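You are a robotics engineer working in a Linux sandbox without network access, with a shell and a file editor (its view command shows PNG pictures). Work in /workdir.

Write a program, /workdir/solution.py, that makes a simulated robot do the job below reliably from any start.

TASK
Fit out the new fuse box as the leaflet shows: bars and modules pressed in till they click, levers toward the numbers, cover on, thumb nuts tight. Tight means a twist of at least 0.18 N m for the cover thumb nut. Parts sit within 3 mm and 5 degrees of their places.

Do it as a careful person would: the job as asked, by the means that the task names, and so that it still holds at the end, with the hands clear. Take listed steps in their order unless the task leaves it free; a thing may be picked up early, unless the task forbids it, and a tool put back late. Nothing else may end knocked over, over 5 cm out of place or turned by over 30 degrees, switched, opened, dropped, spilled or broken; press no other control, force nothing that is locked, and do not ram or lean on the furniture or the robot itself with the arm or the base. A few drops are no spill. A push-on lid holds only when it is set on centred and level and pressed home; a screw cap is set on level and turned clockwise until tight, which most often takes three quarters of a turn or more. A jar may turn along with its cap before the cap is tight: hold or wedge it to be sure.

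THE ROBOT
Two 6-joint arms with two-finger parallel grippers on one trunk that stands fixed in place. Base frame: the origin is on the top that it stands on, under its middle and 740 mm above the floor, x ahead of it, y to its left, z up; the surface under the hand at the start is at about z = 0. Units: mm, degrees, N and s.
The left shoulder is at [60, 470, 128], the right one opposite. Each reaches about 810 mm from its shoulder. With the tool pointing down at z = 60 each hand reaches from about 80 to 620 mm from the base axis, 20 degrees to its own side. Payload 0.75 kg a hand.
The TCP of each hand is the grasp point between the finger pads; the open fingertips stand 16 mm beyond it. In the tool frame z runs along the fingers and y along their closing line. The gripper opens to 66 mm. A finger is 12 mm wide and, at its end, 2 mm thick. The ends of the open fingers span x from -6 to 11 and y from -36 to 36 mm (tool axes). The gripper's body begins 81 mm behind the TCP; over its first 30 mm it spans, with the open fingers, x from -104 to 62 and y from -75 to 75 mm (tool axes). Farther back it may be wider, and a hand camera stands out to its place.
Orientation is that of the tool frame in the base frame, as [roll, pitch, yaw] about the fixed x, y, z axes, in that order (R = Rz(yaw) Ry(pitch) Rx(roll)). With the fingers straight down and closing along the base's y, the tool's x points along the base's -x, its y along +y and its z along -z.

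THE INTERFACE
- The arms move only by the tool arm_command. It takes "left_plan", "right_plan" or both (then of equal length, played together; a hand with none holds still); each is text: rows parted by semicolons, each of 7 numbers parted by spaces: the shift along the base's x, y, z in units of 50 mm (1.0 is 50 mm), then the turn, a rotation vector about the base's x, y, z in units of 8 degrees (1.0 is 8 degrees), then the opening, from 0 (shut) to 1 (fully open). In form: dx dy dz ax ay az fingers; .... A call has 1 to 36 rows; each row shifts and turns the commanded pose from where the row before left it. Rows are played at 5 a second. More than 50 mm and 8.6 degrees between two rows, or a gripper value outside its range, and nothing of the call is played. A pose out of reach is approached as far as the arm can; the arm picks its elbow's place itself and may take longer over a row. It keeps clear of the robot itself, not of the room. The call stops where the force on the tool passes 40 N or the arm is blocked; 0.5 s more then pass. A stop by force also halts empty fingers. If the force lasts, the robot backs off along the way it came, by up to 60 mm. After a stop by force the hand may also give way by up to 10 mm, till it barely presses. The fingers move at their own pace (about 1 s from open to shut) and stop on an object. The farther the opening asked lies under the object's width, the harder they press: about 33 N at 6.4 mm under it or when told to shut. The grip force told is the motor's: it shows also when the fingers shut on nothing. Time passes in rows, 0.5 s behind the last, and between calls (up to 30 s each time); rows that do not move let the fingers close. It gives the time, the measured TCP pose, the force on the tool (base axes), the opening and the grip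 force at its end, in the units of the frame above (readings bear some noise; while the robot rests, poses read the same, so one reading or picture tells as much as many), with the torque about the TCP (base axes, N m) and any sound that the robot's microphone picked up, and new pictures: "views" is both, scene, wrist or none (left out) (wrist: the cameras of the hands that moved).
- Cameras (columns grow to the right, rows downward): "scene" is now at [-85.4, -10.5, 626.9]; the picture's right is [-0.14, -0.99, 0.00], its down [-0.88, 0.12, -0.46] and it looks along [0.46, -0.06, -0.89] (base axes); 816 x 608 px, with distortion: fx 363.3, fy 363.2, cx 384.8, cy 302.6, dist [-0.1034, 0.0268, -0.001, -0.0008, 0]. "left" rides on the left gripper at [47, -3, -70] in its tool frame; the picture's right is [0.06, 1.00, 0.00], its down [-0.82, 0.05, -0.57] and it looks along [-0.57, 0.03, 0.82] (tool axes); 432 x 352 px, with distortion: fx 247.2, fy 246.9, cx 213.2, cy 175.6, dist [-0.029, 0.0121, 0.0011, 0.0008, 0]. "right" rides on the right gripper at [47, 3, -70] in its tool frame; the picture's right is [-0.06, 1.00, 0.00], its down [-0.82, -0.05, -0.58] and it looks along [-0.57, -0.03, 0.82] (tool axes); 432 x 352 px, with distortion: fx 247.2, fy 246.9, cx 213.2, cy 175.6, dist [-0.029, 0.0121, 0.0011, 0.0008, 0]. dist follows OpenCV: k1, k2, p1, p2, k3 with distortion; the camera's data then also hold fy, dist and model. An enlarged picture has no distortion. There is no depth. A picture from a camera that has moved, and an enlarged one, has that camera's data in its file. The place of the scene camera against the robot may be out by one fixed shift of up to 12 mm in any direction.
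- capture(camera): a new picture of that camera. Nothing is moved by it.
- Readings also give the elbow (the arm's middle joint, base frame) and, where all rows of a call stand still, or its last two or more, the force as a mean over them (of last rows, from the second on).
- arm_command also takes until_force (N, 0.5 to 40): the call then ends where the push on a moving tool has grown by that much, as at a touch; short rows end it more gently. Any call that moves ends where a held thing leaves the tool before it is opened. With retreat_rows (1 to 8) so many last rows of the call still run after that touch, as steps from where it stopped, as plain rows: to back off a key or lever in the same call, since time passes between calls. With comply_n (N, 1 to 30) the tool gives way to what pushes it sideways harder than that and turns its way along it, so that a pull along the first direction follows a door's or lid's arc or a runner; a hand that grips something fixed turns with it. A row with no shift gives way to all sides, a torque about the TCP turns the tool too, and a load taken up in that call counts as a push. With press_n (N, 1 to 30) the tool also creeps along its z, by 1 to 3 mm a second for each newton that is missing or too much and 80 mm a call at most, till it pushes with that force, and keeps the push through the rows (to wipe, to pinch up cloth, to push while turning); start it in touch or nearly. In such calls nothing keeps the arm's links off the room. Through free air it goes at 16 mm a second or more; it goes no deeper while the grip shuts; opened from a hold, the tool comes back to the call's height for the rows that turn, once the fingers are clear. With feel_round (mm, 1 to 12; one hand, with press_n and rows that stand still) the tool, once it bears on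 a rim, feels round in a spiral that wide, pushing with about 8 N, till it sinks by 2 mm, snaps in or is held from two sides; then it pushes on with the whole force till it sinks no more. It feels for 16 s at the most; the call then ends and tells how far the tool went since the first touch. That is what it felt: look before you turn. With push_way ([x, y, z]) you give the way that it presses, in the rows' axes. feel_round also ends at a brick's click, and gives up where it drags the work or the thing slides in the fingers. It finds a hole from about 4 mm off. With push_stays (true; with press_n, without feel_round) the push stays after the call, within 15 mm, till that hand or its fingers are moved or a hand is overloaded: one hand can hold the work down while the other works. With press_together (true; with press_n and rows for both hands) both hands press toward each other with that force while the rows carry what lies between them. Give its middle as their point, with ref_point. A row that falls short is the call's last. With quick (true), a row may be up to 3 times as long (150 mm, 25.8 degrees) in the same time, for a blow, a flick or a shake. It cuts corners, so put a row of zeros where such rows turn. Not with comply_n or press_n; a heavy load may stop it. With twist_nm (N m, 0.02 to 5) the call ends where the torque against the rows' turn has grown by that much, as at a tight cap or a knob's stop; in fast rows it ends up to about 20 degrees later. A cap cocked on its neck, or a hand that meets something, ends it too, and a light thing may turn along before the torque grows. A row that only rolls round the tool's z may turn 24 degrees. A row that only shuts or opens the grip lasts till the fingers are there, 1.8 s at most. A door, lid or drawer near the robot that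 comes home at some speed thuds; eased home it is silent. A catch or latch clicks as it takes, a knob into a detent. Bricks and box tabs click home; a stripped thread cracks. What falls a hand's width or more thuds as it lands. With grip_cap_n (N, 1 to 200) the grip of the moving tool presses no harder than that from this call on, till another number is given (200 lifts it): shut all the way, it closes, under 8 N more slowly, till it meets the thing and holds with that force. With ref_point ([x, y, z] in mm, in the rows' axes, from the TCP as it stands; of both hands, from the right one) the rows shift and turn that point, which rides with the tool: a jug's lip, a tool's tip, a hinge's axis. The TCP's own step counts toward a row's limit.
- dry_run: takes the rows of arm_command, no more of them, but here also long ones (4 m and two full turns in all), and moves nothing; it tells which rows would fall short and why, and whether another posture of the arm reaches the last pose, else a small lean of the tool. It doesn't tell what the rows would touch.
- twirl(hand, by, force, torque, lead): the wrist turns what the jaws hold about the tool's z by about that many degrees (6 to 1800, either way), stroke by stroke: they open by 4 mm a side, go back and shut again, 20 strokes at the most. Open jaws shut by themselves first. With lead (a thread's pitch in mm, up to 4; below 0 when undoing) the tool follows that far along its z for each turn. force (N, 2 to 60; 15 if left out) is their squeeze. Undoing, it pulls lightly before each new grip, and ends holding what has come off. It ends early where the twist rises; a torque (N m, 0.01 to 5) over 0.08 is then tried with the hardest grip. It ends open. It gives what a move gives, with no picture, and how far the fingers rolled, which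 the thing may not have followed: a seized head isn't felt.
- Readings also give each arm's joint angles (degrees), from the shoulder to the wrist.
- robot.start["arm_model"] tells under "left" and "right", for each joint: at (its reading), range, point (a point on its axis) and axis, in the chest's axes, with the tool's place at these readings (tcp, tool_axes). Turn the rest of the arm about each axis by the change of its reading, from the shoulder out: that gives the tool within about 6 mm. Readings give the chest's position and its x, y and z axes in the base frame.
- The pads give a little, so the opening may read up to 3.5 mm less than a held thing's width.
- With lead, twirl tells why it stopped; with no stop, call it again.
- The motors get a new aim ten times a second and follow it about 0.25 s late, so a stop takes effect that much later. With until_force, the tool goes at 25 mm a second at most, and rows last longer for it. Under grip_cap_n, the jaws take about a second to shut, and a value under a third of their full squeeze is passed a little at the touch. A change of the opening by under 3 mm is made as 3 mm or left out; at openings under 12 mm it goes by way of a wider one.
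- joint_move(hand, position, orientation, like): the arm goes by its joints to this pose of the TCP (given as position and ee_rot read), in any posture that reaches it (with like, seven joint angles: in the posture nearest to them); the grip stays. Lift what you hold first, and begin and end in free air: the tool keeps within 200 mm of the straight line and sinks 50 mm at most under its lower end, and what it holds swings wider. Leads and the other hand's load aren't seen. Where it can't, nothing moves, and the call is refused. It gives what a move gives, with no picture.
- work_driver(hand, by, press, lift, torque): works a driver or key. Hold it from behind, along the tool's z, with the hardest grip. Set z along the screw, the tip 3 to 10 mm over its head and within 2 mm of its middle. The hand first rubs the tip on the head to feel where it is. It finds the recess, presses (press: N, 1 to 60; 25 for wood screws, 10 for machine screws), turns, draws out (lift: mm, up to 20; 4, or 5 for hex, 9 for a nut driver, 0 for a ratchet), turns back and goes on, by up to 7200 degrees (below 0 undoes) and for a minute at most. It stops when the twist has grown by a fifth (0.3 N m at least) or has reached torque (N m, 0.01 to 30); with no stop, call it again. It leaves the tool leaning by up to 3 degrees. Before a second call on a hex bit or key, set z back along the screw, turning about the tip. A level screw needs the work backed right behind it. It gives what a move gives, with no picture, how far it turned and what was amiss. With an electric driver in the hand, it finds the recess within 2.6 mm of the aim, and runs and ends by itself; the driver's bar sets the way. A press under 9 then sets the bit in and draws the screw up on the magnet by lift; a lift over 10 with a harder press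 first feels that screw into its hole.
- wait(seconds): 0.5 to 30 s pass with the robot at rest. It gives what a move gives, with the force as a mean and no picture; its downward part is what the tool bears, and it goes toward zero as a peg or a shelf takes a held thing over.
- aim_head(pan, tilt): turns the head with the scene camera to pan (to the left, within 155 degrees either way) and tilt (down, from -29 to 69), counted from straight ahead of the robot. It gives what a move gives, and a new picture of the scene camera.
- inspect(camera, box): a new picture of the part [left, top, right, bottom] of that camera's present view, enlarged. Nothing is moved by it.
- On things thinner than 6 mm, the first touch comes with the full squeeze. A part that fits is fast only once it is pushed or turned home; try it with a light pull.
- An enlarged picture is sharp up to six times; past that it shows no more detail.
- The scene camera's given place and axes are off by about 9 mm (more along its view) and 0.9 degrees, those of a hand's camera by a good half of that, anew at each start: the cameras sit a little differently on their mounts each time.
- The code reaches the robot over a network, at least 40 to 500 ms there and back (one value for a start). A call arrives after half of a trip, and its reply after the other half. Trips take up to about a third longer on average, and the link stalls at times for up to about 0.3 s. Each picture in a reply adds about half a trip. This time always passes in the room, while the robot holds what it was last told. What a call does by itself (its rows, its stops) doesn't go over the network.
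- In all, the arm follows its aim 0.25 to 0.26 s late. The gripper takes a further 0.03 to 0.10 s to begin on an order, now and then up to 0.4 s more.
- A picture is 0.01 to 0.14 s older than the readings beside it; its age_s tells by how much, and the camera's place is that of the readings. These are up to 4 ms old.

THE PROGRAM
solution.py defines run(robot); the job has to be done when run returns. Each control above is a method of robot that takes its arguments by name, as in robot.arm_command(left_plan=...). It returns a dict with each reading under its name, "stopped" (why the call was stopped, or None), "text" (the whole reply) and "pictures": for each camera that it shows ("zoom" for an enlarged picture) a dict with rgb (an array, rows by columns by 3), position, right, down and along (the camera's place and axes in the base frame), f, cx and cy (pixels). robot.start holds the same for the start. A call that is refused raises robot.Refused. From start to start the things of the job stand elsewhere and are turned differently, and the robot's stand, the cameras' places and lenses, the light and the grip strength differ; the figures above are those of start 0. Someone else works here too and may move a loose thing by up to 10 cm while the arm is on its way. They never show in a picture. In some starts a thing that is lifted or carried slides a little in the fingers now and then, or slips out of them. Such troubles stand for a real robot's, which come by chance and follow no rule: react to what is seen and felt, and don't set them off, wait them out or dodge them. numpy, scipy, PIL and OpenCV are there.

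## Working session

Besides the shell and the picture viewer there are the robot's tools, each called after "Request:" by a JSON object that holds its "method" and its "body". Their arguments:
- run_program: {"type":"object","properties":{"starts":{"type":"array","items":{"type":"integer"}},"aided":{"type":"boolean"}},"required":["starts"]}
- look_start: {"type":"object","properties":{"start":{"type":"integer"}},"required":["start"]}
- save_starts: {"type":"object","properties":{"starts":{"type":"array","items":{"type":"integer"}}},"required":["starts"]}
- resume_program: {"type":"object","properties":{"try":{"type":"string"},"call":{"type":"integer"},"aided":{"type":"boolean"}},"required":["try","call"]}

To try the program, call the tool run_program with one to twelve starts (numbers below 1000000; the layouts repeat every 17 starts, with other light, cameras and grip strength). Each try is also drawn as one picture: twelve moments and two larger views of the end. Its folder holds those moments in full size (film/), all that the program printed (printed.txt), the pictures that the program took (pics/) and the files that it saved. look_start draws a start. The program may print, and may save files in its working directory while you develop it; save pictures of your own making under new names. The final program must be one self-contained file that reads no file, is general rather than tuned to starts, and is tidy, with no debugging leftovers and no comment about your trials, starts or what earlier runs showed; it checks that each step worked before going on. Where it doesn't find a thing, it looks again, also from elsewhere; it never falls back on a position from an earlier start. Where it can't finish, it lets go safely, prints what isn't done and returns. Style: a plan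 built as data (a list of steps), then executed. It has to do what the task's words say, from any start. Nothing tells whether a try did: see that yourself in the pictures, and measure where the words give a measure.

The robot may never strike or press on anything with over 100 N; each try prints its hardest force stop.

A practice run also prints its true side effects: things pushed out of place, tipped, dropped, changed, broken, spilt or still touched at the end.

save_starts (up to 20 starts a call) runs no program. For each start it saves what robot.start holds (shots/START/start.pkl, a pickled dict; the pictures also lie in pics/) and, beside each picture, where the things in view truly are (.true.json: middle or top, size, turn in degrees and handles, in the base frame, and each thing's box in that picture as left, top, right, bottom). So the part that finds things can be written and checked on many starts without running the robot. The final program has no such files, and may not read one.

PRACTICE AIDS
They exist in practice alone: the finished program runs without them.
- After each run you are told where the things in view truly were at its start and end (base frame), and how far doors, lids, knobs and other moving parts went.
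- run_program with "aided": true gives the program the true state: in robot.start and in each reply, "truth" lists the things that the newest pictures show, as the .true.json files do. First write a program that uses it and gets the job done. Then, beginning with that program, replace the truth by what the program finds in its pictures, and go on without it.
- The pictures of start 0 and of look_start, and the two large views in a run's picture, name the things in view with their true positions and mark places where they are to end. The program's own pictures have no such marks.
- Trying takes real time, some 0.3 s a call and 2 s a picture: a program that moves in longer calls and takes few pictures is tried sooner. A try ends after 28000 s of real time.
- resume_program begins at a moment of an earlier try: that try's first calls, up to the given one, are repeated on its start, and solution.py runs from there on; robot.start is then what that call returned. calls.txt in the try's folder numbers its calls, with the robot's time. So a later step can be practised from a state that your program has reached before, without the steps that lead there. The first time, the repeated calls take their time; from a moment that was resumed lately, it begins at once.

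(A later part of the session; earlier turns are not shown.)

```bash
cd /workdir; cat src/d_vision.py src/e_arm.py
```

```text
# ---------------------------------------------------------------------------
# Pictures
# ---------------------------------------------------------------------------

def camera_pose(picture):
    axes = np.column_stack([picture["right"], picture["down"], picture["along"]])
    return pose(picture["position"], Rotation.from_matrix(axes).as_matrix())


def tone_of(rgb):
    """Colours on a scale on which a change of light is only a shift."""
    return np.log(np.asarray(rgb, np.float32) + 40.0)


PALETTE = np.array(list(COLOURS.values()), float)


@lru_cache(maxsize=None)
def colour_table(colour):
    """For each cell of the colour cube, how much it looks like a colour in light, in shade or under glare."""
    own, wooden = PALETTE[colour], COLOUR_NAMES[colour] in ("table", "wood")
    looks = [own * light * (1 + warm * (1 - light) * np.array([0.25, 0, -0.35]))
             for light in (0.5, 0.62, 0.75, 0.88, 1.0 if np.ptp(own) < 50 else 0.38) for warm in (0, 1)]
    looks += [own + glare * (250 - own) for glare in np.linspace(0, 0.2 if own.max() < 60 else 0.4, 5)]
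    looks += [np.minimum(own * light, 250) for light in (1.15, 1.3)]
    cells = tone_of(np.stack(np.meshgrid(*[np.arange(43) * 6 + 3] * 3, indexing="ij"), -1))
    vivid = 0.0 if wooden else np.ptp(tone_of(own))
    weights = np.array([[1, 1, 1], [1, 0, -1], [-1, 2, -1]]).T / (0.36, 0.07 + 0.06 * vivid, 0.06 + 0.08 * vivid)
    far = np.min([np.sum(((cells - tone_of(look)) @ weights) ** 2, -1) for look in looks], 0)
    return np.float32(1.0 / (1.0 + (far / 4.0) ** 3))


def sample(image, pixels):
    """Interpolated values of an image at an (n, m, 2) array of pixels; zero outside it."""
    return cv2.remap(image, pixels.astype(np.float32), None, cv2.INTER_LINEAR)


class View:
    """An undistorted picture, with the best guess of where its camera was.

    `things` are always pairs of a shape and its pose."""

    def __init__(self, picture, T=None):
        self.rgb = np.ascontiguousarray(picture["rgb"])
        self.height, self.width = self.rgb.shape[:2]
        self.f, self.centre = picture["f"], np.array([picture["cx"], picture["cy"]])
        self.T = camera_pose(picture) if T is None else T
        self.tone = cv2.GaussianBlur(tone_of(self.rgb), (0, 0), 0.8)
        self.colour_cells = tuple(np.moveaxis(cv2.GaussianBlur(self.rgb, (0, 0), 0.7) // 6, -1, 0))
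        self.maps = {}

    @property
    def eye(self):
        return self.T[:3, 3]

    def project(self, points):
        local = (points - self.eye) @ self.T[:3, :3]
        return self.centre + self.f * local[..., :2] / np.maximum(local[..., 2:], 1.0)

    def rays(self, pixels):
        flat = (np.asarray(pixels, float) - self.centre) / self.f
        return np.concatenate([flat, np.ones(flat.shape[:-1] + (1,))], -1) @ self.T[:3, :3].T

    def on_plane(self, pixels, height):
        rays = self.rays(pixels)
        return self.eye + rays * ((height - self.eye[2]) / np.minimum(rays[..., 2], -1e-3))[..., None]

    def shows(self, pixels, border=3):
        return np.all((pixels > border) & (pixels < np.array([self.width, self.height]) - 1 - border), -1)

    def scale(self, point):
        """Pixels to the millimetre at a point."""
        return self.f / size(point - self.eye)

    def hidden(self, points, things):
        behind = np.zeros(len(points), bool)
        for shape, T in things:
            behind |= ~shape.sees(apply(inverse(T), self.eye), apply(inverse(T), points))
        return behind

    def render(self, pixels, things):
        """For each pixel the thing that it should show (-1 for the table), its colour and its shading."""
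        rays, nearest = self.rays(pixels), np.full(len(pixels), np.inf)
        which, colours, shade = np.full(len(pixels), -1), np.zeros(len(pixels), int), np.ones(len(pixels))
        for index, (shape, T) in enumerate(things):
            depth, plane = shape.cast(apply(inverse(T), self.eye), rays @ T[:3, :3])
            front = depth < nearest
            which[front], nearest[front] = index, depth[front]
            colours[front] = shape.colours[shape.plane_piece[plane[front]]]
            shade[front] = 0.68 + 0.32 * (shape.planes[plane[front], :3] @ T[2, :3])
        return which, colours, shade

    def silhouette(self, things, grow=0):
        mask = np.zeros((self.height, self.width), np.uint8)
        for shape, T in things:
            for vertices, _ in shape.pieces:
                corners = np.clip(self.project(apply(T, vertices)), -1e4, 1e4).round().astype(np.int32)
                cv2.fillConvexPoly(mask, cv2.convexHull(corners), 1)
        return cv2.dilate(mask, np.ones((2 * grow + 1,) * 2, np.uint8)) > 0

    def likeness(self, colour):
        """How much each pixel looks like a colour, from 0 to 1."""
        if colour not in self.maps:
            self.maps[colour] = colour_table(colour)[self.colour_cells]
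        return self.maps[colour]

    @cached_property
    def ground(self):
        """1 where the bare table shows: smooth patches, of which a good part has its colour."""
        x, y = self.slopes(0.5)
        warmth = self.tone[..., 0] - self.tone[..., 2]
        smooth = np.sum(x * x + y * y, -1) < 0.045 ** 2
        smooth &= (self.likeness(0) > 0.3) | ((self.tone.min(-1) > tone_of(150)) & (warmth > -0.04))
        count, patches = cv2.connectedComponents(cv2.erode(np.uint8(smooth), np.ones((2, 2), np.uint8)), connectivity=4)
        areas = np.bincount(patches.ravel(), minlength=count)
        wooden = np.bincount(patches.ravel(), ((self.likeness(0) > 0.5) & (warmth > 0.27)).ravel(), count)
        bare = (wooden > 0.25 * areas) & (areas > 25) & (np.arange(count) > 0)
        return cv2.dilate(np.float32(bare[patches]), np.ones((3, 3), np.uint8))

    def slopes(self, blur):
        if ("slopes", blur) not in self.maps:
            smooth = cv2.GaussianBlur(self.tone, (0, 0), blur)
            self.maps["slopes", blur] = cv2.Sobel(smooth, -1, 1, 0) / 8, cv2.Sobel(smooth, -1, 0, 1) / 8
        return self.maps["slopes", blur]

    def ridges(self, blur):
        """The strength of the edges times the cosine and sine of twice their direction, spread by `blur` pixels."""
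        if ("ridges", blur) not in self.maps:
            x, y = self.slopes(0.3)
            xx, yy, xy = np.sum(x * x, -1), np.sum(y * y, -1), np.sum(x * y, -1)
            double = np.dstack([yy - xx, -2 * xy]) / (xx + yy + 0.03 ** 2)[..., None]
            double = cv2.GaussianBlur(double, (0, 0), blur) * max(1.0, 0.7 * blur)
            self.maps["ridges", blur] = double / np.maximum(size(double), 1.0)[..., None]
        return self.maps["ridges", blur]


# ---------------------------------------------------------------------------
# Fitting a shape to pictures by its edges
# ---------------------------------------------------------------------------

def agreement(step, expected, faint):
    """How much a step in tone looks like an edge with the expected step, from 0 to 1."""
    squared = np.sum(step * step, -1)
    lean = np.sum(step * expected, -1) / np.sqrt(squared + 1e-8) - 0.35 * size(expected)
    return squared / (squared + faint ** 2) * np.clip(0.55 + lean / 0.15, 0, 1)


class Outline:
    """The edges of a thing that a view should show, and the step in tone across each."""

    def __init__(self, view, shape, T, others=(), most=500):
        points, ways, _ = shape.edges
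        index = np.flatnonzero(view.shows(view.project(apply(T, points))))
        index = index[::1 + len(index) // (3 * most)]
        index = index[shape.edges_seen(apply(inverse(T), view.eye), index)]
        index = index[~view.hidden(apply(T, points[index]), others)]
        self.view, self.local, self.ways = view, points[index], ways[index]
        self.place(T)
        sides = np.vstack([self.pixels + 0.7 * self.normals, self.pixels - 0.7 * self.normals])
        _, colours, shade = view.render(sides, [(shape, T), *others])
        self.steps = np.subtract(*tone_of(PALETTE[colours] * shade[:, None]).reshape(2, -1, 3))
        self.offsets = self.strengths = None

    def place(self, T):
        points = apply(T, self.local)
        self.pixels = self.view.project(points)
        self.along = unit(self.view.project(points + self.ways @ T[:3, :3].T * 0.2) - self.pixels)
        self.normals = self.along[:, ::-1] * (1, -1)

    def search(self, T, reach):
        """Finds the candidate edges within `reach` pixels across each sample."""
        self.place(T)
        steps = np.arange(-reach - 2, reach + 2.01, 0.5)
        line = self.pixels[:, None] + steps[:, None] * self.normals[:, None]
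        corner = (self.view.width - 1, self.view.height - 1)
        profile = sum(sample(self.view.tone, np.clip(line + side * self.along[:, None], 0, corner)) for side in (-1.5, 0, 1.5))
        change = (profile[:, 2:] - profile[:, :-2]) / 3
        slope = size(change)
        before, here, after = slope[:, :-4], slope[:, 2:-2], slope[:, 4:]
        peak = (here >= slope[:, 1:-3]) & (here > slope[:, 3:-1])
        self.offsets = steps[3:-3] + np.clip((after - before) / (2 * (2 * here - before - after) + 1e-6), -0.5, 0.5)
        self.strengths = peak * agreement(change[:, 2:-2], self.steps[:, None], 0.04)

    def match(self, T, spread):
        """Distances to the most likely edges, their weights, and the rates by a small move of the thing."""
        points = apply(T, self.local)
        distance = self.offsets - np.sum((self.view.project(points) - self.pixels) * self.normals, 1)[:, None]
        weight = self.strengths * np.exp(-0.5 * (distance / spread) ** 2)
        best = (np.arange(len(points)), weight.argmax(1))
        local = (points - self.view.eye) @ self.view.T[:3, :3]
        rate = np.c_[self.normals, -np.sum(self.normals * local[:, :2], 1) / local[:, 2]] * self.view.f / local[:, 2:]
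        rate = rate @ self.view.T[:3, :3].T
        return distance[best], weight[best], np.c_[rate, np.radians(np.cross(points - T[:3, 3], rate))]


@dataclass
class Fit:
    """A fitted pose, how well it is known, and the share of its edges that were found."""
    T: np.ndarray
    information: np.ndarray
    quality: float
    view: View = None


def fit_edges(view, shape, T, prior, others=(), reaches=(8, 4, 2), expected=None):
    """Moves the shape from T till its edges meet the view's. `prior` weighs the pose `expected` (T unless given)."""
    expected = T if expected is None else expected
    fit = Fit(T, np.zeros((6, 6)), 0.0)
    for stage, reach in enumerate(reaches):
        if stage % 2 == 0:
            outline = Outline(view, shape, T, others)
        if len(outline.local) < 12:
            break
        outline.search(T, reach)
        for spread in np.geomspace(reach / 1.5, max(reach / 4, 0.8), 4):
            distance, weight, rate = outline.match(T, spread)
            scaled = weight / (0.3 * spread ** 2) / max(1.0, len(weight) / 80.0)
            information = rate.T @ (rate * scaled[:, None])
            pull = rate.T @ (scaled * distance) + prior @ difference(expected, T)
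            T = moved(T, np.linalg.solve(information + prior, pull))
            fit = Fit(T, information, float(weight.mean()), view)
    return fit


def hunt(view, shape, T, prior, others=()):
    """The pose near T, within the prior's spread, whose edges agree best with the view; by a narrowing search."""
    outline = Outline(view, shape, T, others, 110)
    if len(outline.local) < 12:
        return T
    normals = outline.normals[None, :, :, None].astype(np.float32)
    factor = np.linalg.cholesky(np.linalg.inv(prior))
    pixels = np.sqrt(np.mean(np.sum(np.square(outline_rates(outline, T) @ factor), 1)))
    blurs = [blur for blur in (6.0, 4.5, 3.0) if blur < pixels / 2] + [2.4, 1.8, 1.4, 1.0, 1.0]
    moves = RANDOM.standard_normal((int(np.clip(100 * pixels, 500, 3000)), 6)) @ factor.T
    for blur in blurs:
        slopes, seen = view.slopes(blur), view.project(apply(moved(T, moves), outline.local))
        change = sample(slopes[0], seen) * normals[:, :, 0] + sample(slopes[1], seen) * normals[:, :, 1]
        score = agreement(change, outline.steps, 0.07 / blur).mean(1) - 0.002 * np.sum(moves @ prior * moves, 1)
        best = moves[np.argsort(-score)[:16]]
        moves = np.vstack([best, np.repeat(best, 20, 0) + RANDOM.standard_normal((320, 16)) / 8 @ (best - best.mean(0))])
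    return moved(T, best[0])


def outline_rates(outline, T):
    outline.search(T, 1)
    return outline.match(T, 1.0)[2]


def balanced(shares, amounts):
    """A mean of the colours' shares that is low where one colour is missing, even a rare one."""
    weights = np.sqrt(amounts) + 1e-6
    return np.exp(np.sum(weights * np.log(shares + 0.1), 0) / weights.sum(0)) - 0.1


def colour_match(view, shape, T, others=()):
    """How far the thing's pixels have its colours."""
    corners = view.project(apply(T, shape.vertices))
    pixels = RANDOM.uniform(corners.min(0), corners.max(0), (1500, 2))
    pixels = pixels[view.shows(pixels)]
    which, colours, _ = view.render(pixels, [(shape, T), *others])
    found, amounts = np.unique(colours[which == 0], return_counts=True)
    shares = [sample(view.likeness(colour), pixels[None, (which == 0) & (colours == colour)]).mean() for colour in found]
    return float(balanced(np.array(shares), amounts)) if shares else 0.0


def sight(view, shape, T, prior, others=(), tries=1):
    """Finds the shape near T. Further tries start from the best so far."""
    best = Fit(T, np.zeros((6, 6)), -1.0)
    for attempt in range(tries):
        fit = fit_edges(view, shape, hunt(view, shape, best.T, prior * (1, 3)[attempt % 2], others), prior, others, (4, 2, 2), T)
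        best = max(best, fit, key=lambda fit: fit.quality)
    return best


# ---------------------------------------------------------------------------
# Searching a picture for a thing that rests on the table
# ---------------------------------------------------------------------------

TABLE_LOW, TABLE_HIGH = np.array([-40.0, -1000.0]), np.array([700.0, 1000.0])


def resemblance(view, shape, poses, allowed, blur, with_edges=True):
    """How well the shape matches the colours and edges of the allowed pixels at each of many poses."""
    def mean(values, pixels, among=True):
        usable = sample(allowed, pixels) * among
        amount = np.sum(0.25 * among + 0.75 * usable, 1)
        return np.sum(values * usable, 1) / (amount + 1e-6), amount

    sketch = shape.sketch
    eyes = apply(inverse(poses), view.eye[None])[:, 0]
    side = np.argmax(unit(eyes - shape.middle) @ sketch.directions.T, 1)
    faces, halo = (view.project(apply(poses, points[side])) for points in (sketch.face_points, sketch.halo_points))
    solid = 1 - 0.85 * sample(view.ground, faces)
    shares = [mean(sample(view.likeness(colour), faces) * (1 if COLOUR_NAMES[colour] == "wood" else solid), faces,
                   sketch.face_colours[side] == colour) for colour in np.unique(shape.colours)]
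    score = balanced(*np.swapaxes(shares, 0, 1)) * (0.3 + 0.7 * np.sqrt(mean(sample(view.ground, halo), halo)[0]))
    if not with_edges:
        return score
    pixels = view.project(apply(poses, sketch.edge_points[side]))
    x, y = np.moveaxis(unit(view.project(apply(poses, (sketch.edge_points + sketch.edge_ways)[side])) - pixels), -1, 0)
    ridges = sample(view.ridges(blur), pixels)
    return score * (0.25 + mean(np.maximum(ridges[..., 0] * (x * x - y * y) + ridges[..., 1] * 2 * x * y, -0.2), pixels)[0])


def guesses(view, kind, allowed, effort):
    """Random poses on the table that put the thing's telling colour on pixels of that colour."""
    colour, sketch = COLOUR_NAMES.index(kind.colour), kind.shape.sketch
    rows, columns = np.nonzero(view.likeness(colour) * allowed * (1 - view.ground) > 0.3)
    pixels = np.c_[columns, rows]
    ground = view.on_plane(pixels, kind.shape.high[2] / 2)[:, :2]
    pixels = pixels[np.all((ground > TABLE_LOW) & (ground < TABLE_HIGH), 1)]
    if not len(pixels):
        return np.zeros((0, 4, 4))
    count = effort * min(9000, 600 + 8 * len(pixels))
    poses = turn(2, RANDOM.uniform(-kind.swing, kind.swing, count)) @ kind.rests[RANDOM.integers(len(kind.rests), size=count)]
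    own = sketch.face_points[sketch.face_colours == colour]
    points = apply(poses, own[RANDOM.integers(len(own), size=count), None])[:, 0]
    return pose(view.on_plane(pixels[RANDOM.integers(len(pixels), size=count)], points[:, 2]) - points) @ poses


def distinct(kind, poses, scores, count, apart):
    """The best poses, leaving out those that differ from a better one by less than `apart` of the thing's size."""
    marks = apply(poses, np.array([kind.shape.low, kind.shape.high, kind.shape.middle]))
    marks = marks[:, 2 * (len(kind.symmetries) > 2):].reshape(len(poses), -1)
    scores, chosen = scores.copy(), []
    while len(chosen) < count and scores.max() > -1:
        chosen.append(scores.argmax())
        scores[size(marks - marks[chosen[-1]]) < apart * kind.shape.span] = -1
    return poses[chosen]


def search(view, kind, taken, effort=1):
    """The most likely poses of a thing on the table, best first, where none of the things taken hides it."""
    shape, allowed = kind.shape, np.float32(~view.silhouette(taken))
    poses = guesses(view, kind, allowed, effort)
    if not len(poses):
        return poses
    blur = max(1.0, round(shape.span * view.scale(poses[:, :3, 3].mean(0)) / 40))
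    poses = poses[np.argsort(-resemblance(view, shape, poses, allowed, blur, False))[:3000 * effort]]
    poses = distinct(kind, poses, resemblance(view, shape, poses, allowed, blur), 80 * effort, 0.2)
    for step, survivors in ((0.06, 60), (0.05, 40), (0.035, 28), (0.025, 18), (0.015, 12), (0.01, 4)):
        x, y, yaw = RANDOM.standard_normal((3, len(poses), 16)) * step * (np.arange(16) > 0)
        middles = pose(apply(poses, shape.middle[None]))
        tried = middles @ shift(x * shape.span * 0.7, y * shape.span * 0.7) @ turn(2, yaw * min(kind.swing, 150))
        tried = tried @ inverse(middles) @ poses[:, None]
        scores = resemblance(view, shape, tried.reshape(-1, 4, 4), allowed, blur if step > 0.02 else max(1.0, blur / 2))
        scores = scores.reshape(-1, 16)
        poses = distinct(kind, tried[np.arange(len(poses)), scores.argmax(1)], scores.max(1), survivors * effort, 0.15)
    return poses


# ---------------------------------------------------------------------------
# An arm: its soft joints, the errors of its readings and its camera
# ---------------------------------------------------------------------------

FULL_OPENING, ROW_SHIFT, ROW_TURN, MOST_ROWS = 66.0, 45.0, 8.2, 36
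TUCKED = np.array([0.0, -15.0, 80.0, 0.0, 105.0, 0.0])


def friction(q):
    """How far each joint trails its aim."""
    return np.array([0.12, 0.15 + 0.0013 * wrist_reach(q), 0.42, 0.21, 0.23, 0.12])


def sag(q):
    """How far each joint hangs beyond its aim."""
    return wrist_reach(q) * np.array([0, 0.0038, -0.0018, 0, 0, 0])


def steps_between(a, b, step=ROW_SHIFT, angle=ROW_TURN):
    """Evenly spaced poses after a, up to b."""
    change = difference(b, a)
    count = int(np.ceil(max(size(change[:3]) / step, size(change[3:]) / angle, 1e-6)))
    return moved(a, np.arange(1, count + 1)[:, None] / count * change)


def joint_steps(shoulder, corners, step=36.0, angle=7.2):
    """Joint angles along straight lines between the corners, evenly spaced in the tool's motion."""
    fine = np.vstack([np.linspace(a, b, 24, endpoint=False) for a, b in zip(corners, corners[1:])] + [corners[-1]])
    poses = tool_pose(shoulder, fine)
    change = difference(poses[1:], poses[:-1])
    effort = np.r_[0, np.cumsum(np.maximum(size(change[:, :3]) / step, size(change[:, 3:]) / angle) + 1e-6)]
    marks = np.linspace(0, effort[-1], int(np.ceil(effort[-1])) + 1)[1:]
    return np.column_stack([np.interp(marks, effort, joint) for joint in fine.T])


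class Arm:
    """Poses and joint angles are the true ones, as far as they are known, unless they are called `read`."""

    def __init__(self, robot, hand):
        self.robot, self.hand, self.reply = robot, hand, robot.start
        self.side = 1 if hand == "left" else -1
        self.read_mount = inverse(self.read_pose) @ camera_pose(robot.start["pictures"][hand])
        self.offsets, self.shoulder, self.mount = np.zeros(6), SHOULDERS[hand], self.read_mount
        self.opening, self.lead = FULL_OPENING, np.zeros(6)
        self.load = None

    @property
    def read_pose(self):
        rotation = Rotation.from_euler("xyz", self.reply[self.hand + "_ee_rot"], degrees=True)
        return pose(self.reply[self.hand + "_position"], rotation.as_matrix())

    @property
    def joints(self):
        return joints_for(SHOULDERS[self.hand], self.read_pose) + self.offsets

    @property
    def tool(self):
        return tool_pose(self.shoulder, self.joints)

    @property
    def width(self):
        return self.reply[self.hand + "_gripper_width"]

    def note(self, reply):
        self.reply = reply
        return reply

    def rows(self, path):
        """Rows for a list of joint angles. Each joint's aim leads it by as much as friction holds it back."""
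        def aim():
            return tool_pose(SHOULDERS[self.hand], last - self.offsets + self.lead - sag(last))

        last = self.joints
        aims = [aim()]
        for q in path:
            moving = np.abs(q - last) > 0.06
            self.lead, last = np.where(moving, np.sign(q - last) * friction(q), self.lead), np.where(moving, q, last)
            aims += list(steps_between(aims[-1], aim()))
        aims = np.array(aims)
        return np.c_[difference(aims[1:], aims[:-1]) / (50, 50, 50, 8, 8, 8), np.full(len(aims) - 1, self.opening / FULL_OPENING)]

    def still(self, count):
        return np.tile([0, 0, 0, 0, 0, 0, self.opening / FULL_OPENING], (count, 1))

    def play(self, rows, **options):
        for first in range(0, len(rows), MOST_ROWS):
            if self.note(self.robot.arm_command(**{self.hand + "_plan": as_text(rows[first:first + MOST_ROWS])}, **options))["stopped"]:
                break
        return self.reply

    def follow(self, path, rest=1, **options):
        """Goes through a list of joint angles. Being stopped is trouble, unless the options ask for a stop."""
        if joint_margin(path).min() < -8:
            raise Trouble("the place is out of reach")
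        self.play(np.vstack([self.rows(path), self.still(rest)]), **options)
        self.lead = np.clip(self.lead + path[-1] - self.joints, -friction(path[-1]), friction(path[-1]))
        if self.reply["stopped"] and not options:
            raise Trouble(f"the {self.hand} arm was stopped ({self.reply['stopped']})")
        return self.reply

    def glide(self, *poses, step=25.0, **options):
        """Goes in straight lines through the poses."""
        corners = [self.tool, *poses]
        line = np.vstack([steps_between(a, b, step, 6.0) for a, b in zip(corners, corners[1:])])
        return self.follow(joints_for(self.shoulder, line), **options)

    def settle(self, T, within=0.7, tries=3):
        """Nudges the tool to a pose, till the fingers' ends are that near it."""
        for _ in range(tries):
            if size(apply(self.tool, FINGER_END) - apply(T, FINGER_END)) > within or size(difference(T, self.tool)[3:]) > 0.6:
                self.glide(T)

    def set_opening(self, opening, **options):
        self.opening = min(opening, FULL_OPENING)
        return self.play(self.still(2), **options)

    def look(self):
        """A view from the hand's camera, and the joint angles read with it."""
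        height, width = self.robot.start["pictures"][self.hand]["rgb"].shape[:2]
        picture = self.robot.inspect(camera=self.hand, box=[0, 0, width, height])["pictures"]["zoom"]
        read = joints_for(SHOULDERS[self.hand], camera_pose(picture) @ inverse(self.read_mount))
        return View(picture, tool_pose(self.shoulder, read + self.offsets) @ self.mount), read


def as_text(rows):
    return ";".join(" ".join(f"{value:.5f}" for value in row) for row in rows)
```

```bash
cd /workdir; cat src/f_planning.py src/g_table.py
```

```text
# ---------------------------------------------------------------------------
# Room to move in
# ---------------------------------------------------------------------------

CELL, MAP_LOW, MAP_SHAPE = 2.5, np.array([-350.0, -1200.0]), (470, 960)
LEVELS = np.r_[0:100:3, 102:320:12, 700]
LEVEL_AT = np.searchsorted(LEVELS, np.arange(701), side="right") - 1
FIXTURES = [(Shape([rod("steel", 0, 0, 52, 0, 40), block("steel", -150, 28, -28, 28, 0, 700)]), np.eye(4)),
            *((Shape([rod("dark", 0, 0, 112, 0, 22), rod("dark", 0, 0, 68, 0, 180)]), shift(*place[:2])) for place in SHOULDERS.values())]


def cells_of(points):
    return np.clip((points[..., :2] - MAP_LOW) / CELL + 0.5, 0, np.array(MAP_SHAPE) - 1).astype(np.int32)


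def relief(things):
    """The height of the things over each cell of the table."""
    heights = np.zeros(MAP_SHAPE, np.float32)
    for shape, T in things:
        for vertices, _ in shape.pieces:
            points = apply(T, vertices)
            cells = cells_of(points)
            low, high = cells.min(0), cells.max(0) + 1
            patch = np.zeros(high - low, np.float32)
            cv2.fillConvexPoly(patch, cv2.convexHull((cells - low)[:, ::-1].copy()), float(points[:, 2].max()))
            heights[low[0]:high[0], low[1]:high[1]] = np.maximum(heights[low[0]:high[0], low[1]:high[1]], patch)
    return heights


class Room:
    """Tells how far points are from all that stands on the table; everything counts as reaching down to it."""

    def __init__(self, heights):
        self.distances = np.zeros((len(LEVELS), *MAP_SHAPE), np.uint8)
        below = np.full(MAP_SHAPE, 200.0, np.float32)
        for index, level in enumerate(LEVELS):
            beside = cv2.distanceTransform(np.uint8(heights <= level), cv2.DIST_L2, 3) * CELL
            below = np.minimum(np.clip(beside - CELL / 2, 0, 200), below + 1.5 * (level - LEVELS[max(index - 1, 0)]))
            self.distances[index] = below

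    def round(self, poses, points):
        """For each pose, the least distance of the points that ride with it, and the height of the lowest."""
        points = apply(np.float32(poses), points).astype(np.float32)
        cells, levels = cells_of(points), LEVEL_AT[np.clip(points[..., 2], 0, 700).astype(np.int32)]
        return self.distances[levels, cells[..., 0], cells[..., 1]].min(-1).astype(float), points[..., 2].min(-1)

    def for_hand(self, tools, opening):
        """The room round the fingers, and round the gripper's body."""
        round_fingers, lowest_finger = self.round(tools, finger_cloud(opening))
        round_body, lowest = self.round(tools, GRIPPER_BODY.cloud)
        return np.where(lowest_finger > 0.5, round_fingers, 0), np.minimum(round_body, 1.5 * lowest)

    def for_forearm(self, shoulder, q):
        return self.round(joint_frames(shoulder, q)[3], np.outer(np.arange(0, 301, 30), (0, 0, 1)))[0] - 38


@lru_cache(maxsize=None)
def finger_cloud(opening):
    return Shape(finger_pieces(opening, whole=True), 7).cloud


def passage(arm, room, end):
    """Joint angles for a way to `end` that keeps the hand and its load clear of everything."""
    def clearance(path):
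        tools = tool_pose(arm.shoulder, path)
        rooms = [*room.for_hand(tools, max(round(arm.width), round(arm.opening))), room.for_forearm(arm.shoulder, path)]
        if arm.load:
            rooms += room.round(tools @ arm.load.in_hand, arm.load.shape.cloud)
        return np.minimum(np.min(rooms, 0), 3 * joint_margin(path) + 24)

    def tucked(q, share):
        return q + share * (np.r_[q[0], TUCKED[1:5], q[5]] - q)

    start, shares = arm.joints, (0, 0.2, 0.4, 0.7, 1, 1.3)
    ways = [[start, tucked(start, a), tucked(end, b), end] for a, b in sorted(itertools.product(shares, shares), key=sum)]
    for _ in range(120):
        first, last = tucked(start, RANDOM.uniform(0, 1.2)), tucked(end, RANDOM.uniform(0, 1.2))
        between = tucked(start + RANDOM.uniform(0, 1, 6) * (end - start), 1) + RANDOM.normal(0, 1, 6) * (10, 15, 15, 10, 10, 40)
        ways.append([start, first, between, last, end])
    at_ends, best = clearance(np.array([start, end])), (-np.inf, None)
    for corners in ways:
        path = joint_steps(arm.shoulder, corners, 12.0, 4.0)
        count = np.arange(len(path))
        wanted = np.minimum(28, np.minimum(at_ends[0] + 2 * count, at_ends[1] + 2 * count[::-1]) - 3)
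        best = max(best, ((clearance(path) - wanted).min(), corners), key=lambda way: way[0])
        if best[0] >= 0:
            break
    if best[0] < -18:
        raise Trouble(f"there is no free way for the {arm.hand} arm")
    return joint_steps(arm.shoulder, best[1])


# ---------------------------------------------------------------------------
# Routes: how a part gets to its seat, by way of other places on the table where one grip won't do
# ---------------------------------------------------------------------------

@dataclass
class Leg:
    """One arm takes the part with one grip and brings it to a pose."""
    arm: Arm
    grip: Grip
    to: np.ndarray
    final: bool
    cost: float


def shortfall(value, least, ample):
    """A cost that rises from 0 to 1 as the value sinks from ample to least, and has no end below that."""
    return np.where(value < least, np.inf, np.clip((ample - value) / (ample - least), 0, 1) ** 2)


def grip_costs(arm, grip, poses, room, lift, at_seat=False):
    """How awkward it is for an arm to have this grip on a part at each of the poses."""
    tools = poses @ grip.T
    q = joints_for(arm.shoulder, tools)
    margin = np.minimum(joint_margin(q), joint_margin(joints_for(arm.shoulder, raised(tools, lift))) + 2)
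    costs = np.where(tools[:, 2, 2] < -0.3, 3 * shortfall(margin, 3, 16), np.inf)
    fine = np.isfinite(costs)
    if fine.any():
        round_fingers, round_body = room.for_hand(tools[fine], grip.opening)
        costs[fine] += 6 * shortfall(np.minimum(round_body, room.for_forearm(arm.shoulder, q[fine])), 6, 24)
        costs[fine] += (wrist_reach(q[fine]) / 560) ** 4 + (tools[fine, 2, 2] + 1) * 3
        if not at_seat:
            costs[fine] += 6 * shortfall(round_fingers, 2, 14)
    return costs


def resting_places(kind, room, count=450):
    """Free poses on the table, and the cost of their lack of room."""
    places = RANDOM.uniform((40, -640, 0), (560, 640, 0), (8 * count, 3))
    rests = kind.rests[RANDOM.integers(len(kind.rests), size=len(places)) * (RANDOM.random(len(places)) < 0.75)]
    poses = pose(places) @ turn(2, RANDOM.uniform(0, 360, len(places))) @ rests
    costs = 3 * shortfall(room.round(poses, kind.shape.cloud)[0], 10, 35)
    chosen = np.argsort(costs + RANDOM.uniform(0, 3, len(costs)))[:min(count, np.isfinite(costs).sum())]
    return poses[chosen], costs[chosen]


def route(arms, step, start, seat, room, failed=()):
    """The first leg of the best way for a part from its pose to its seat. `failed` lists grips to be shunned."""
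    kind, holds = step.kind, list(itertools.product(arms, step.kind.grips))
    places, cramped = resting_places(kind, room)
    seats = seat @ turn(2, np.array(kind.symmetries, float))
    at_start = np.array([grip_costs(arm, grip, start[None], room, 45)[0] + 4 * failed.count(grip) for arm, grip in holds])
    at_seats = np.array([grip_costs(arm, grip, seats, room, step.lift, True) + grip.seat_cost for arm, grip in holds])
    per_leg = np.array([12 + grip.cost for _, grip in holds])
    direct = at_start + per_leg + at_seats.min(1)
    costs, ends = at_seats, seats
    if direct.min() > 24:
        at_places = np.array([grip_costs(arm, grip, places, room, 70) for arm, grip in holds])
        onward = at_seats.min(1)
        for _ in range(4):
            from_place = (at_places + (per_leg + onward)[:, None]).min(0) + cramped
            onward = np.minimum(onward, (at_places + from_place).min(1, initial=np.inf))
        costs, ends = np.hstack([at_seats, at_places + from_place]), np.vstack([seats, places])
    total = (at_start + per_leg)[:, None] + costs + size(ends[:, :3, 3] - start[:3, 3]) / 400
    hold, end = np.unravel_index(total.argmin(), total.shape)
    if not np.isfinite(total[hold, end]):
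        raise Trouble("no grip brings it toward its seat")
    return Leg(*holds[hold], ends[end], end < len(seats), total[hold, end])


# ---------------------------------------------------------------------------
# What lies where, as the head's camera sees it
# ---------------------------------------------------------------------------

PARKED = np.array([12.0, -35.0, 113.0, 0.0, 35.0, 0.0])
ROUGHLY_ON_TABLE, ON_TABLE = spreads(10, 10, 9, 1.1, 1.1, 3), spreads(6, 6, 2, 0.7, 0.7, 4)
LINKS = {0: Shape([block("dark", -32, 32, -52, 52, -60, 28)]),
         1: Shape([block("dark", -22, 22, -24, 24, 0, 300), block("dark", -35, 100, -62, 62, 250, 345)]),
         3: Shape([block("dark", -40, 40, -45, 45, 0, 330)]), 6: Shape(GRIPPER_BODY.pieces + finger_pieces(66, 4, True))}
POLE = Shape([rod("steel", 0, 0, 56, 0, 20), loft("steel", (-30, 30, -30, 30, 0), (-140, -80, -28, 28, 400))])
ARM_FOOT = Shape([rod("dark", 0, 0, 114, 0, 20), rod("dark", 0, 0, 70, 0, 80), block("dark", -220, 0, -75, 75, 0, 50)])


def park(arms, room=None):
    """Folds the arms up and back, out of the head's sight. Without a map they draw straight back first."""
    for arm in arms:
        start = arm.joints
        parked = np.r_[PARKED[0] * arm.side, PARKED[1:5], np.clip(start[5], -100, 100)]
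        if np.abs(start - parked)[:5].max() > 8:
            back = np.r_[start[0], -25, 95, 0, 75, start[5]]
            arm.follow(passage(arm, room, parked) if room else joint_steps(arm.shoulder, [start, back, parked]), 0)


class Table:
    """The poses of the base, the leaflets and the loose parts, and the heights of all else."""

    def __init__(self, robot, arms):
        self.robot, self.arms = robot, arms
        self.correction = np.eye(4)
        self.base, self.leaflets, self.loose, self.seated = None, [], {}, []
        self.clutter = np.zeros(MAP_SHAPE, np.float32)
        self.view, (self.pan, self.tilt) = None, robot.start["head pan, tilt"]
        self.pans = (self.pan, 42.0, -42.0)

    @property
    def box(self):
        """The base with the parts that are seated on it, as one shape."""
        return assembly(tuple(self.seated))

    def things(self, without=None):
        found = [(self.box, self.base)] * (self.base is not None)
        return found + [(step.kind.shape, T) for step, T in self.loose.items() if step is not without]

    def scenery(self):
        """The leaflets and the robot itself."""
        found = [(LEAFLET.shape, T) for T in self.leaflets] + [(POLE, np.eye(4))]
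        for arm in self.arms:
            frames = joint_frames(arm.shoulder, arm.joints)
            found += [(ARM_FOOT, shift(*arm.shoulder[:2]))] + [(shape, frames[index]) for index, shape in LINKS.items()]
        return found

    def room(self, without=None):
        things = self.things(without) + FIXTURES + [(LEAFLET_STEPS, T) for T in self.leaflets]
        return Room(np.maximum(self.clutter, relief(things)))

    def look(self, points=None):
        """The whole view of the head's camera, or an enlarged one round some points."""
        lens = self.robot.start["pictures"]["scene"]
        corner = np.array(lens["rgb"].shape[1::-1], float)
        low, high = np.zeros(2), corner
        if points is not None:
            flat = (self.view.project(points) - self.view.centre) / self.view.f
            radial = np.minimum(np.sum(flat ** 2, 1, keepdims=True), 2.0)
            pixels = flat * (1 + lens["dist"][0] * radial + lens["dist"][1] * radial ** 2) * lens["f"] + (lens["cx"], lens["cy"])
            extent = corner * np.clip(((np.ptp(pixels, axis=0) + 24) / corner).max(), 1 / 5, 1)
            low = np.clip((pixels.min(0) + pixels.max(0) - extent) / 2, 0, corner - extent)
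            high = low + extent
        picture = self.robot.inspect(camera="scene", box=[int(value) for value in (*low, *high)])["pictures"]["zoom"]
        return View(picture, camera_pose(picture) @ self.correction)

    def find(self, kind, without=None, hint=None, effort=1):
        """The fit of a thing that is not yet accounted for, or None. A hint is tried before searching."""
        taken = self.things(without) + self.scenery()
        occupied, views = relief(taken[:len(self.things(without)) + len(self.leaflets)]) > 0, []

        def tried(T):
            middle = apply(T, kind.shape.middle)
            if occupied[tuple(cells_of(middle))]:
                return 0.0, None
            if not any(size(middle - seen) < 20 for seen, _ in views):
                views.append((middle, self.look(apply(T, kind.shape.vertices))))
            return judged(min(views, key=lambda entry: size(entry[0] - middle))[1], kind, T, taken)

        def rank(entry):
            """Between poses that look the same, the hint's holds, or else the first way of lying."""
            score, fit = entry
            if fit and hint is not None and size(difference(fit.T, hint)[3:]) < 30:
                return score + 0.06
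            return score - 0.04 * (bool(fit) and fit.T[2, 0] < -0.5)

        score, fit = (0.0, None) if hint is None else tried(hint)
        if score < GOOD_MATCH:
            score, fit = max([(score, fit), *map(tried, search(self.view, kind, taken, effort))], key=rank)
        if fit:
            score, fit = max([(score, fit), *map(tried, kind.lookalikes(fit.T))], key=rank)
        note("find", kind.colour, round(score, 2), effort)
        return fit if score > (GOOD_MATCH if effort == 1 else FAIR_MATCH) else None

    def find_parts(self, steps):
        """Looks for the parts of these steps: the plainest first, since each one found explains some of the picture."""
        steps = sorted(steps, key=lambda step: (step.kind is not COVER, step.kind.colour in ("white", "dark"), step.kind is NUT))
        hints = {step: self.loose.pop(step, None) for step in steps}
        for effort in (1, 2, 3):
            for step in steps:
                fit = None if step in self.loose else self.find(step.kind, hint=hints[step], effort=effort)
                if fit:
                    self.loose[step] = step.kind.levelled(fit.T)

    def face(self, pan):
        """Turns the head, unless it looks that way, and takes a new picture."""
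        if abs(pan - self.pan) > 1:
            self.robot.aim_head(pan=pan, tilt=self.tilt)
        self.pan = pan
        self.view = self.look()

    def find_leaflets(self):
        """Adds the leaflets in view that stand within reach."""
        for _ in range(3):
            taken = self.things() + self.scenery()
            found = [T for T in search(self.view, LEAFLET, taken, 2)
                     if T[0, 3] < TABLE_HIGH[0] and all(abs(T[1, 3] - other[1, 3]) > 410 for other in self.leaflets)]
            if not found or resemblance(self.view, LEAFLET.shape, found[0][None], np.float32(~self.view.silhouette(taken)), 1.5) < 0.24:
                break
            prior = spreads(8, 8, 1, 0.3, 0.3, 2)
            fits = [sight(self.view, LEAFLET.shape, T, prior, taken) for T in found[:3] if size(T[:3, 3] - found[0][:3, 3]) < 40]
            self.leaflets.append(LEAFLET.levelled(max(fits, key=lambda fit: fit.quality).T))

    def map_clutter(self, views):
        """Whatever else hides the table may reach as high over each cell as it does in the pictures."""
        points = np.dstack([MAP_LOW + CELL * np.moveaxis(np.indices(MAP_SHAPE), 0, -1), np.zeros(MAP_SHAPE)])
        self.clutter, seen, levels = np.zeros(MAP_SHAPE, np.float32), points[..., 0] < 0, np.arange(0, 270, 5)
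        for view in views:
            wooden = (view.likeness(0) > 0.3) & (view.tone[..., 0] - view.tone[..., 2] > 0.19)
            other = np.uint8((view.ground == 0) & ~wooden & ~view.silhouette(self.things() + self.scenery(), 5))
            other = cv2.morphologyEx(cv2.morphologyEx(other, cv2.MORPH_OPEN, np.ones((2, 2))), cv2.MORPH_CLOSE, np.ones((7, 7)))
            other = np.float32(cv2.dilate(other, np.ones((3, 3))))
            fresh = view.shows(view.project(points), 12) & ~seen
            cells = np.argwhere(fresh & (sample(other, view.project(points)) > 0.5))
            for part in np.array_split(cells, 1 + len(cells) // 10000) if len(cells) else ():
                columns = view.project(points[tuple(part.T)][:, None] + np.outer(levels, (0, 0, 1)))
                covered = (sample(other, columns) > 0.5) | ~view.shows(columns, 0)
                self.clutter[tuple(part.T)] = 8 + 5 * np.cumprod(covered, 1).sum(1)
            seen |= fresh
        self.clutter[~seen] = 100


FAIR_MATCH, GOOD_MATCH = 0.3, 0.36


def judged(view, kind, T, others):
    """Fits a thing near T; gives a score for its edges and colours, and the fit."""
    others = [(shape, P) for shape, P in others if in_line(view, shape, P, kind.shape, T)]
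    fit = sight(view, kind.shape, T, *((ROUGHLY_ON_TABLE, others, 4) if kind is BASE else (ON_TABLE, others, 1)))
    return fit.quality * np.sqrt(max(colour_match(view, kind.shape, fit.T, others), 0.0)), fit


def in_line(view, shape, T, other, P):
    """Whether two things could overlap in a view."""
    a, b = view.project(apply(T, shape.vertices)), view.project(apply(P, other.vertices))
    return bool(np.all(a.min(0) < b.max(0) + 10) and np.all(b.min(0) < a.max(0) + 10))


@lru_cache(maxsize=None)
def assembly(steps):
    return Shape(BASE.shape.pieces + [(apply(step.seat, vertices), colour)
                                      for step in steps for vertices, colour in step.kind.shape.pieces], 2.5)
```

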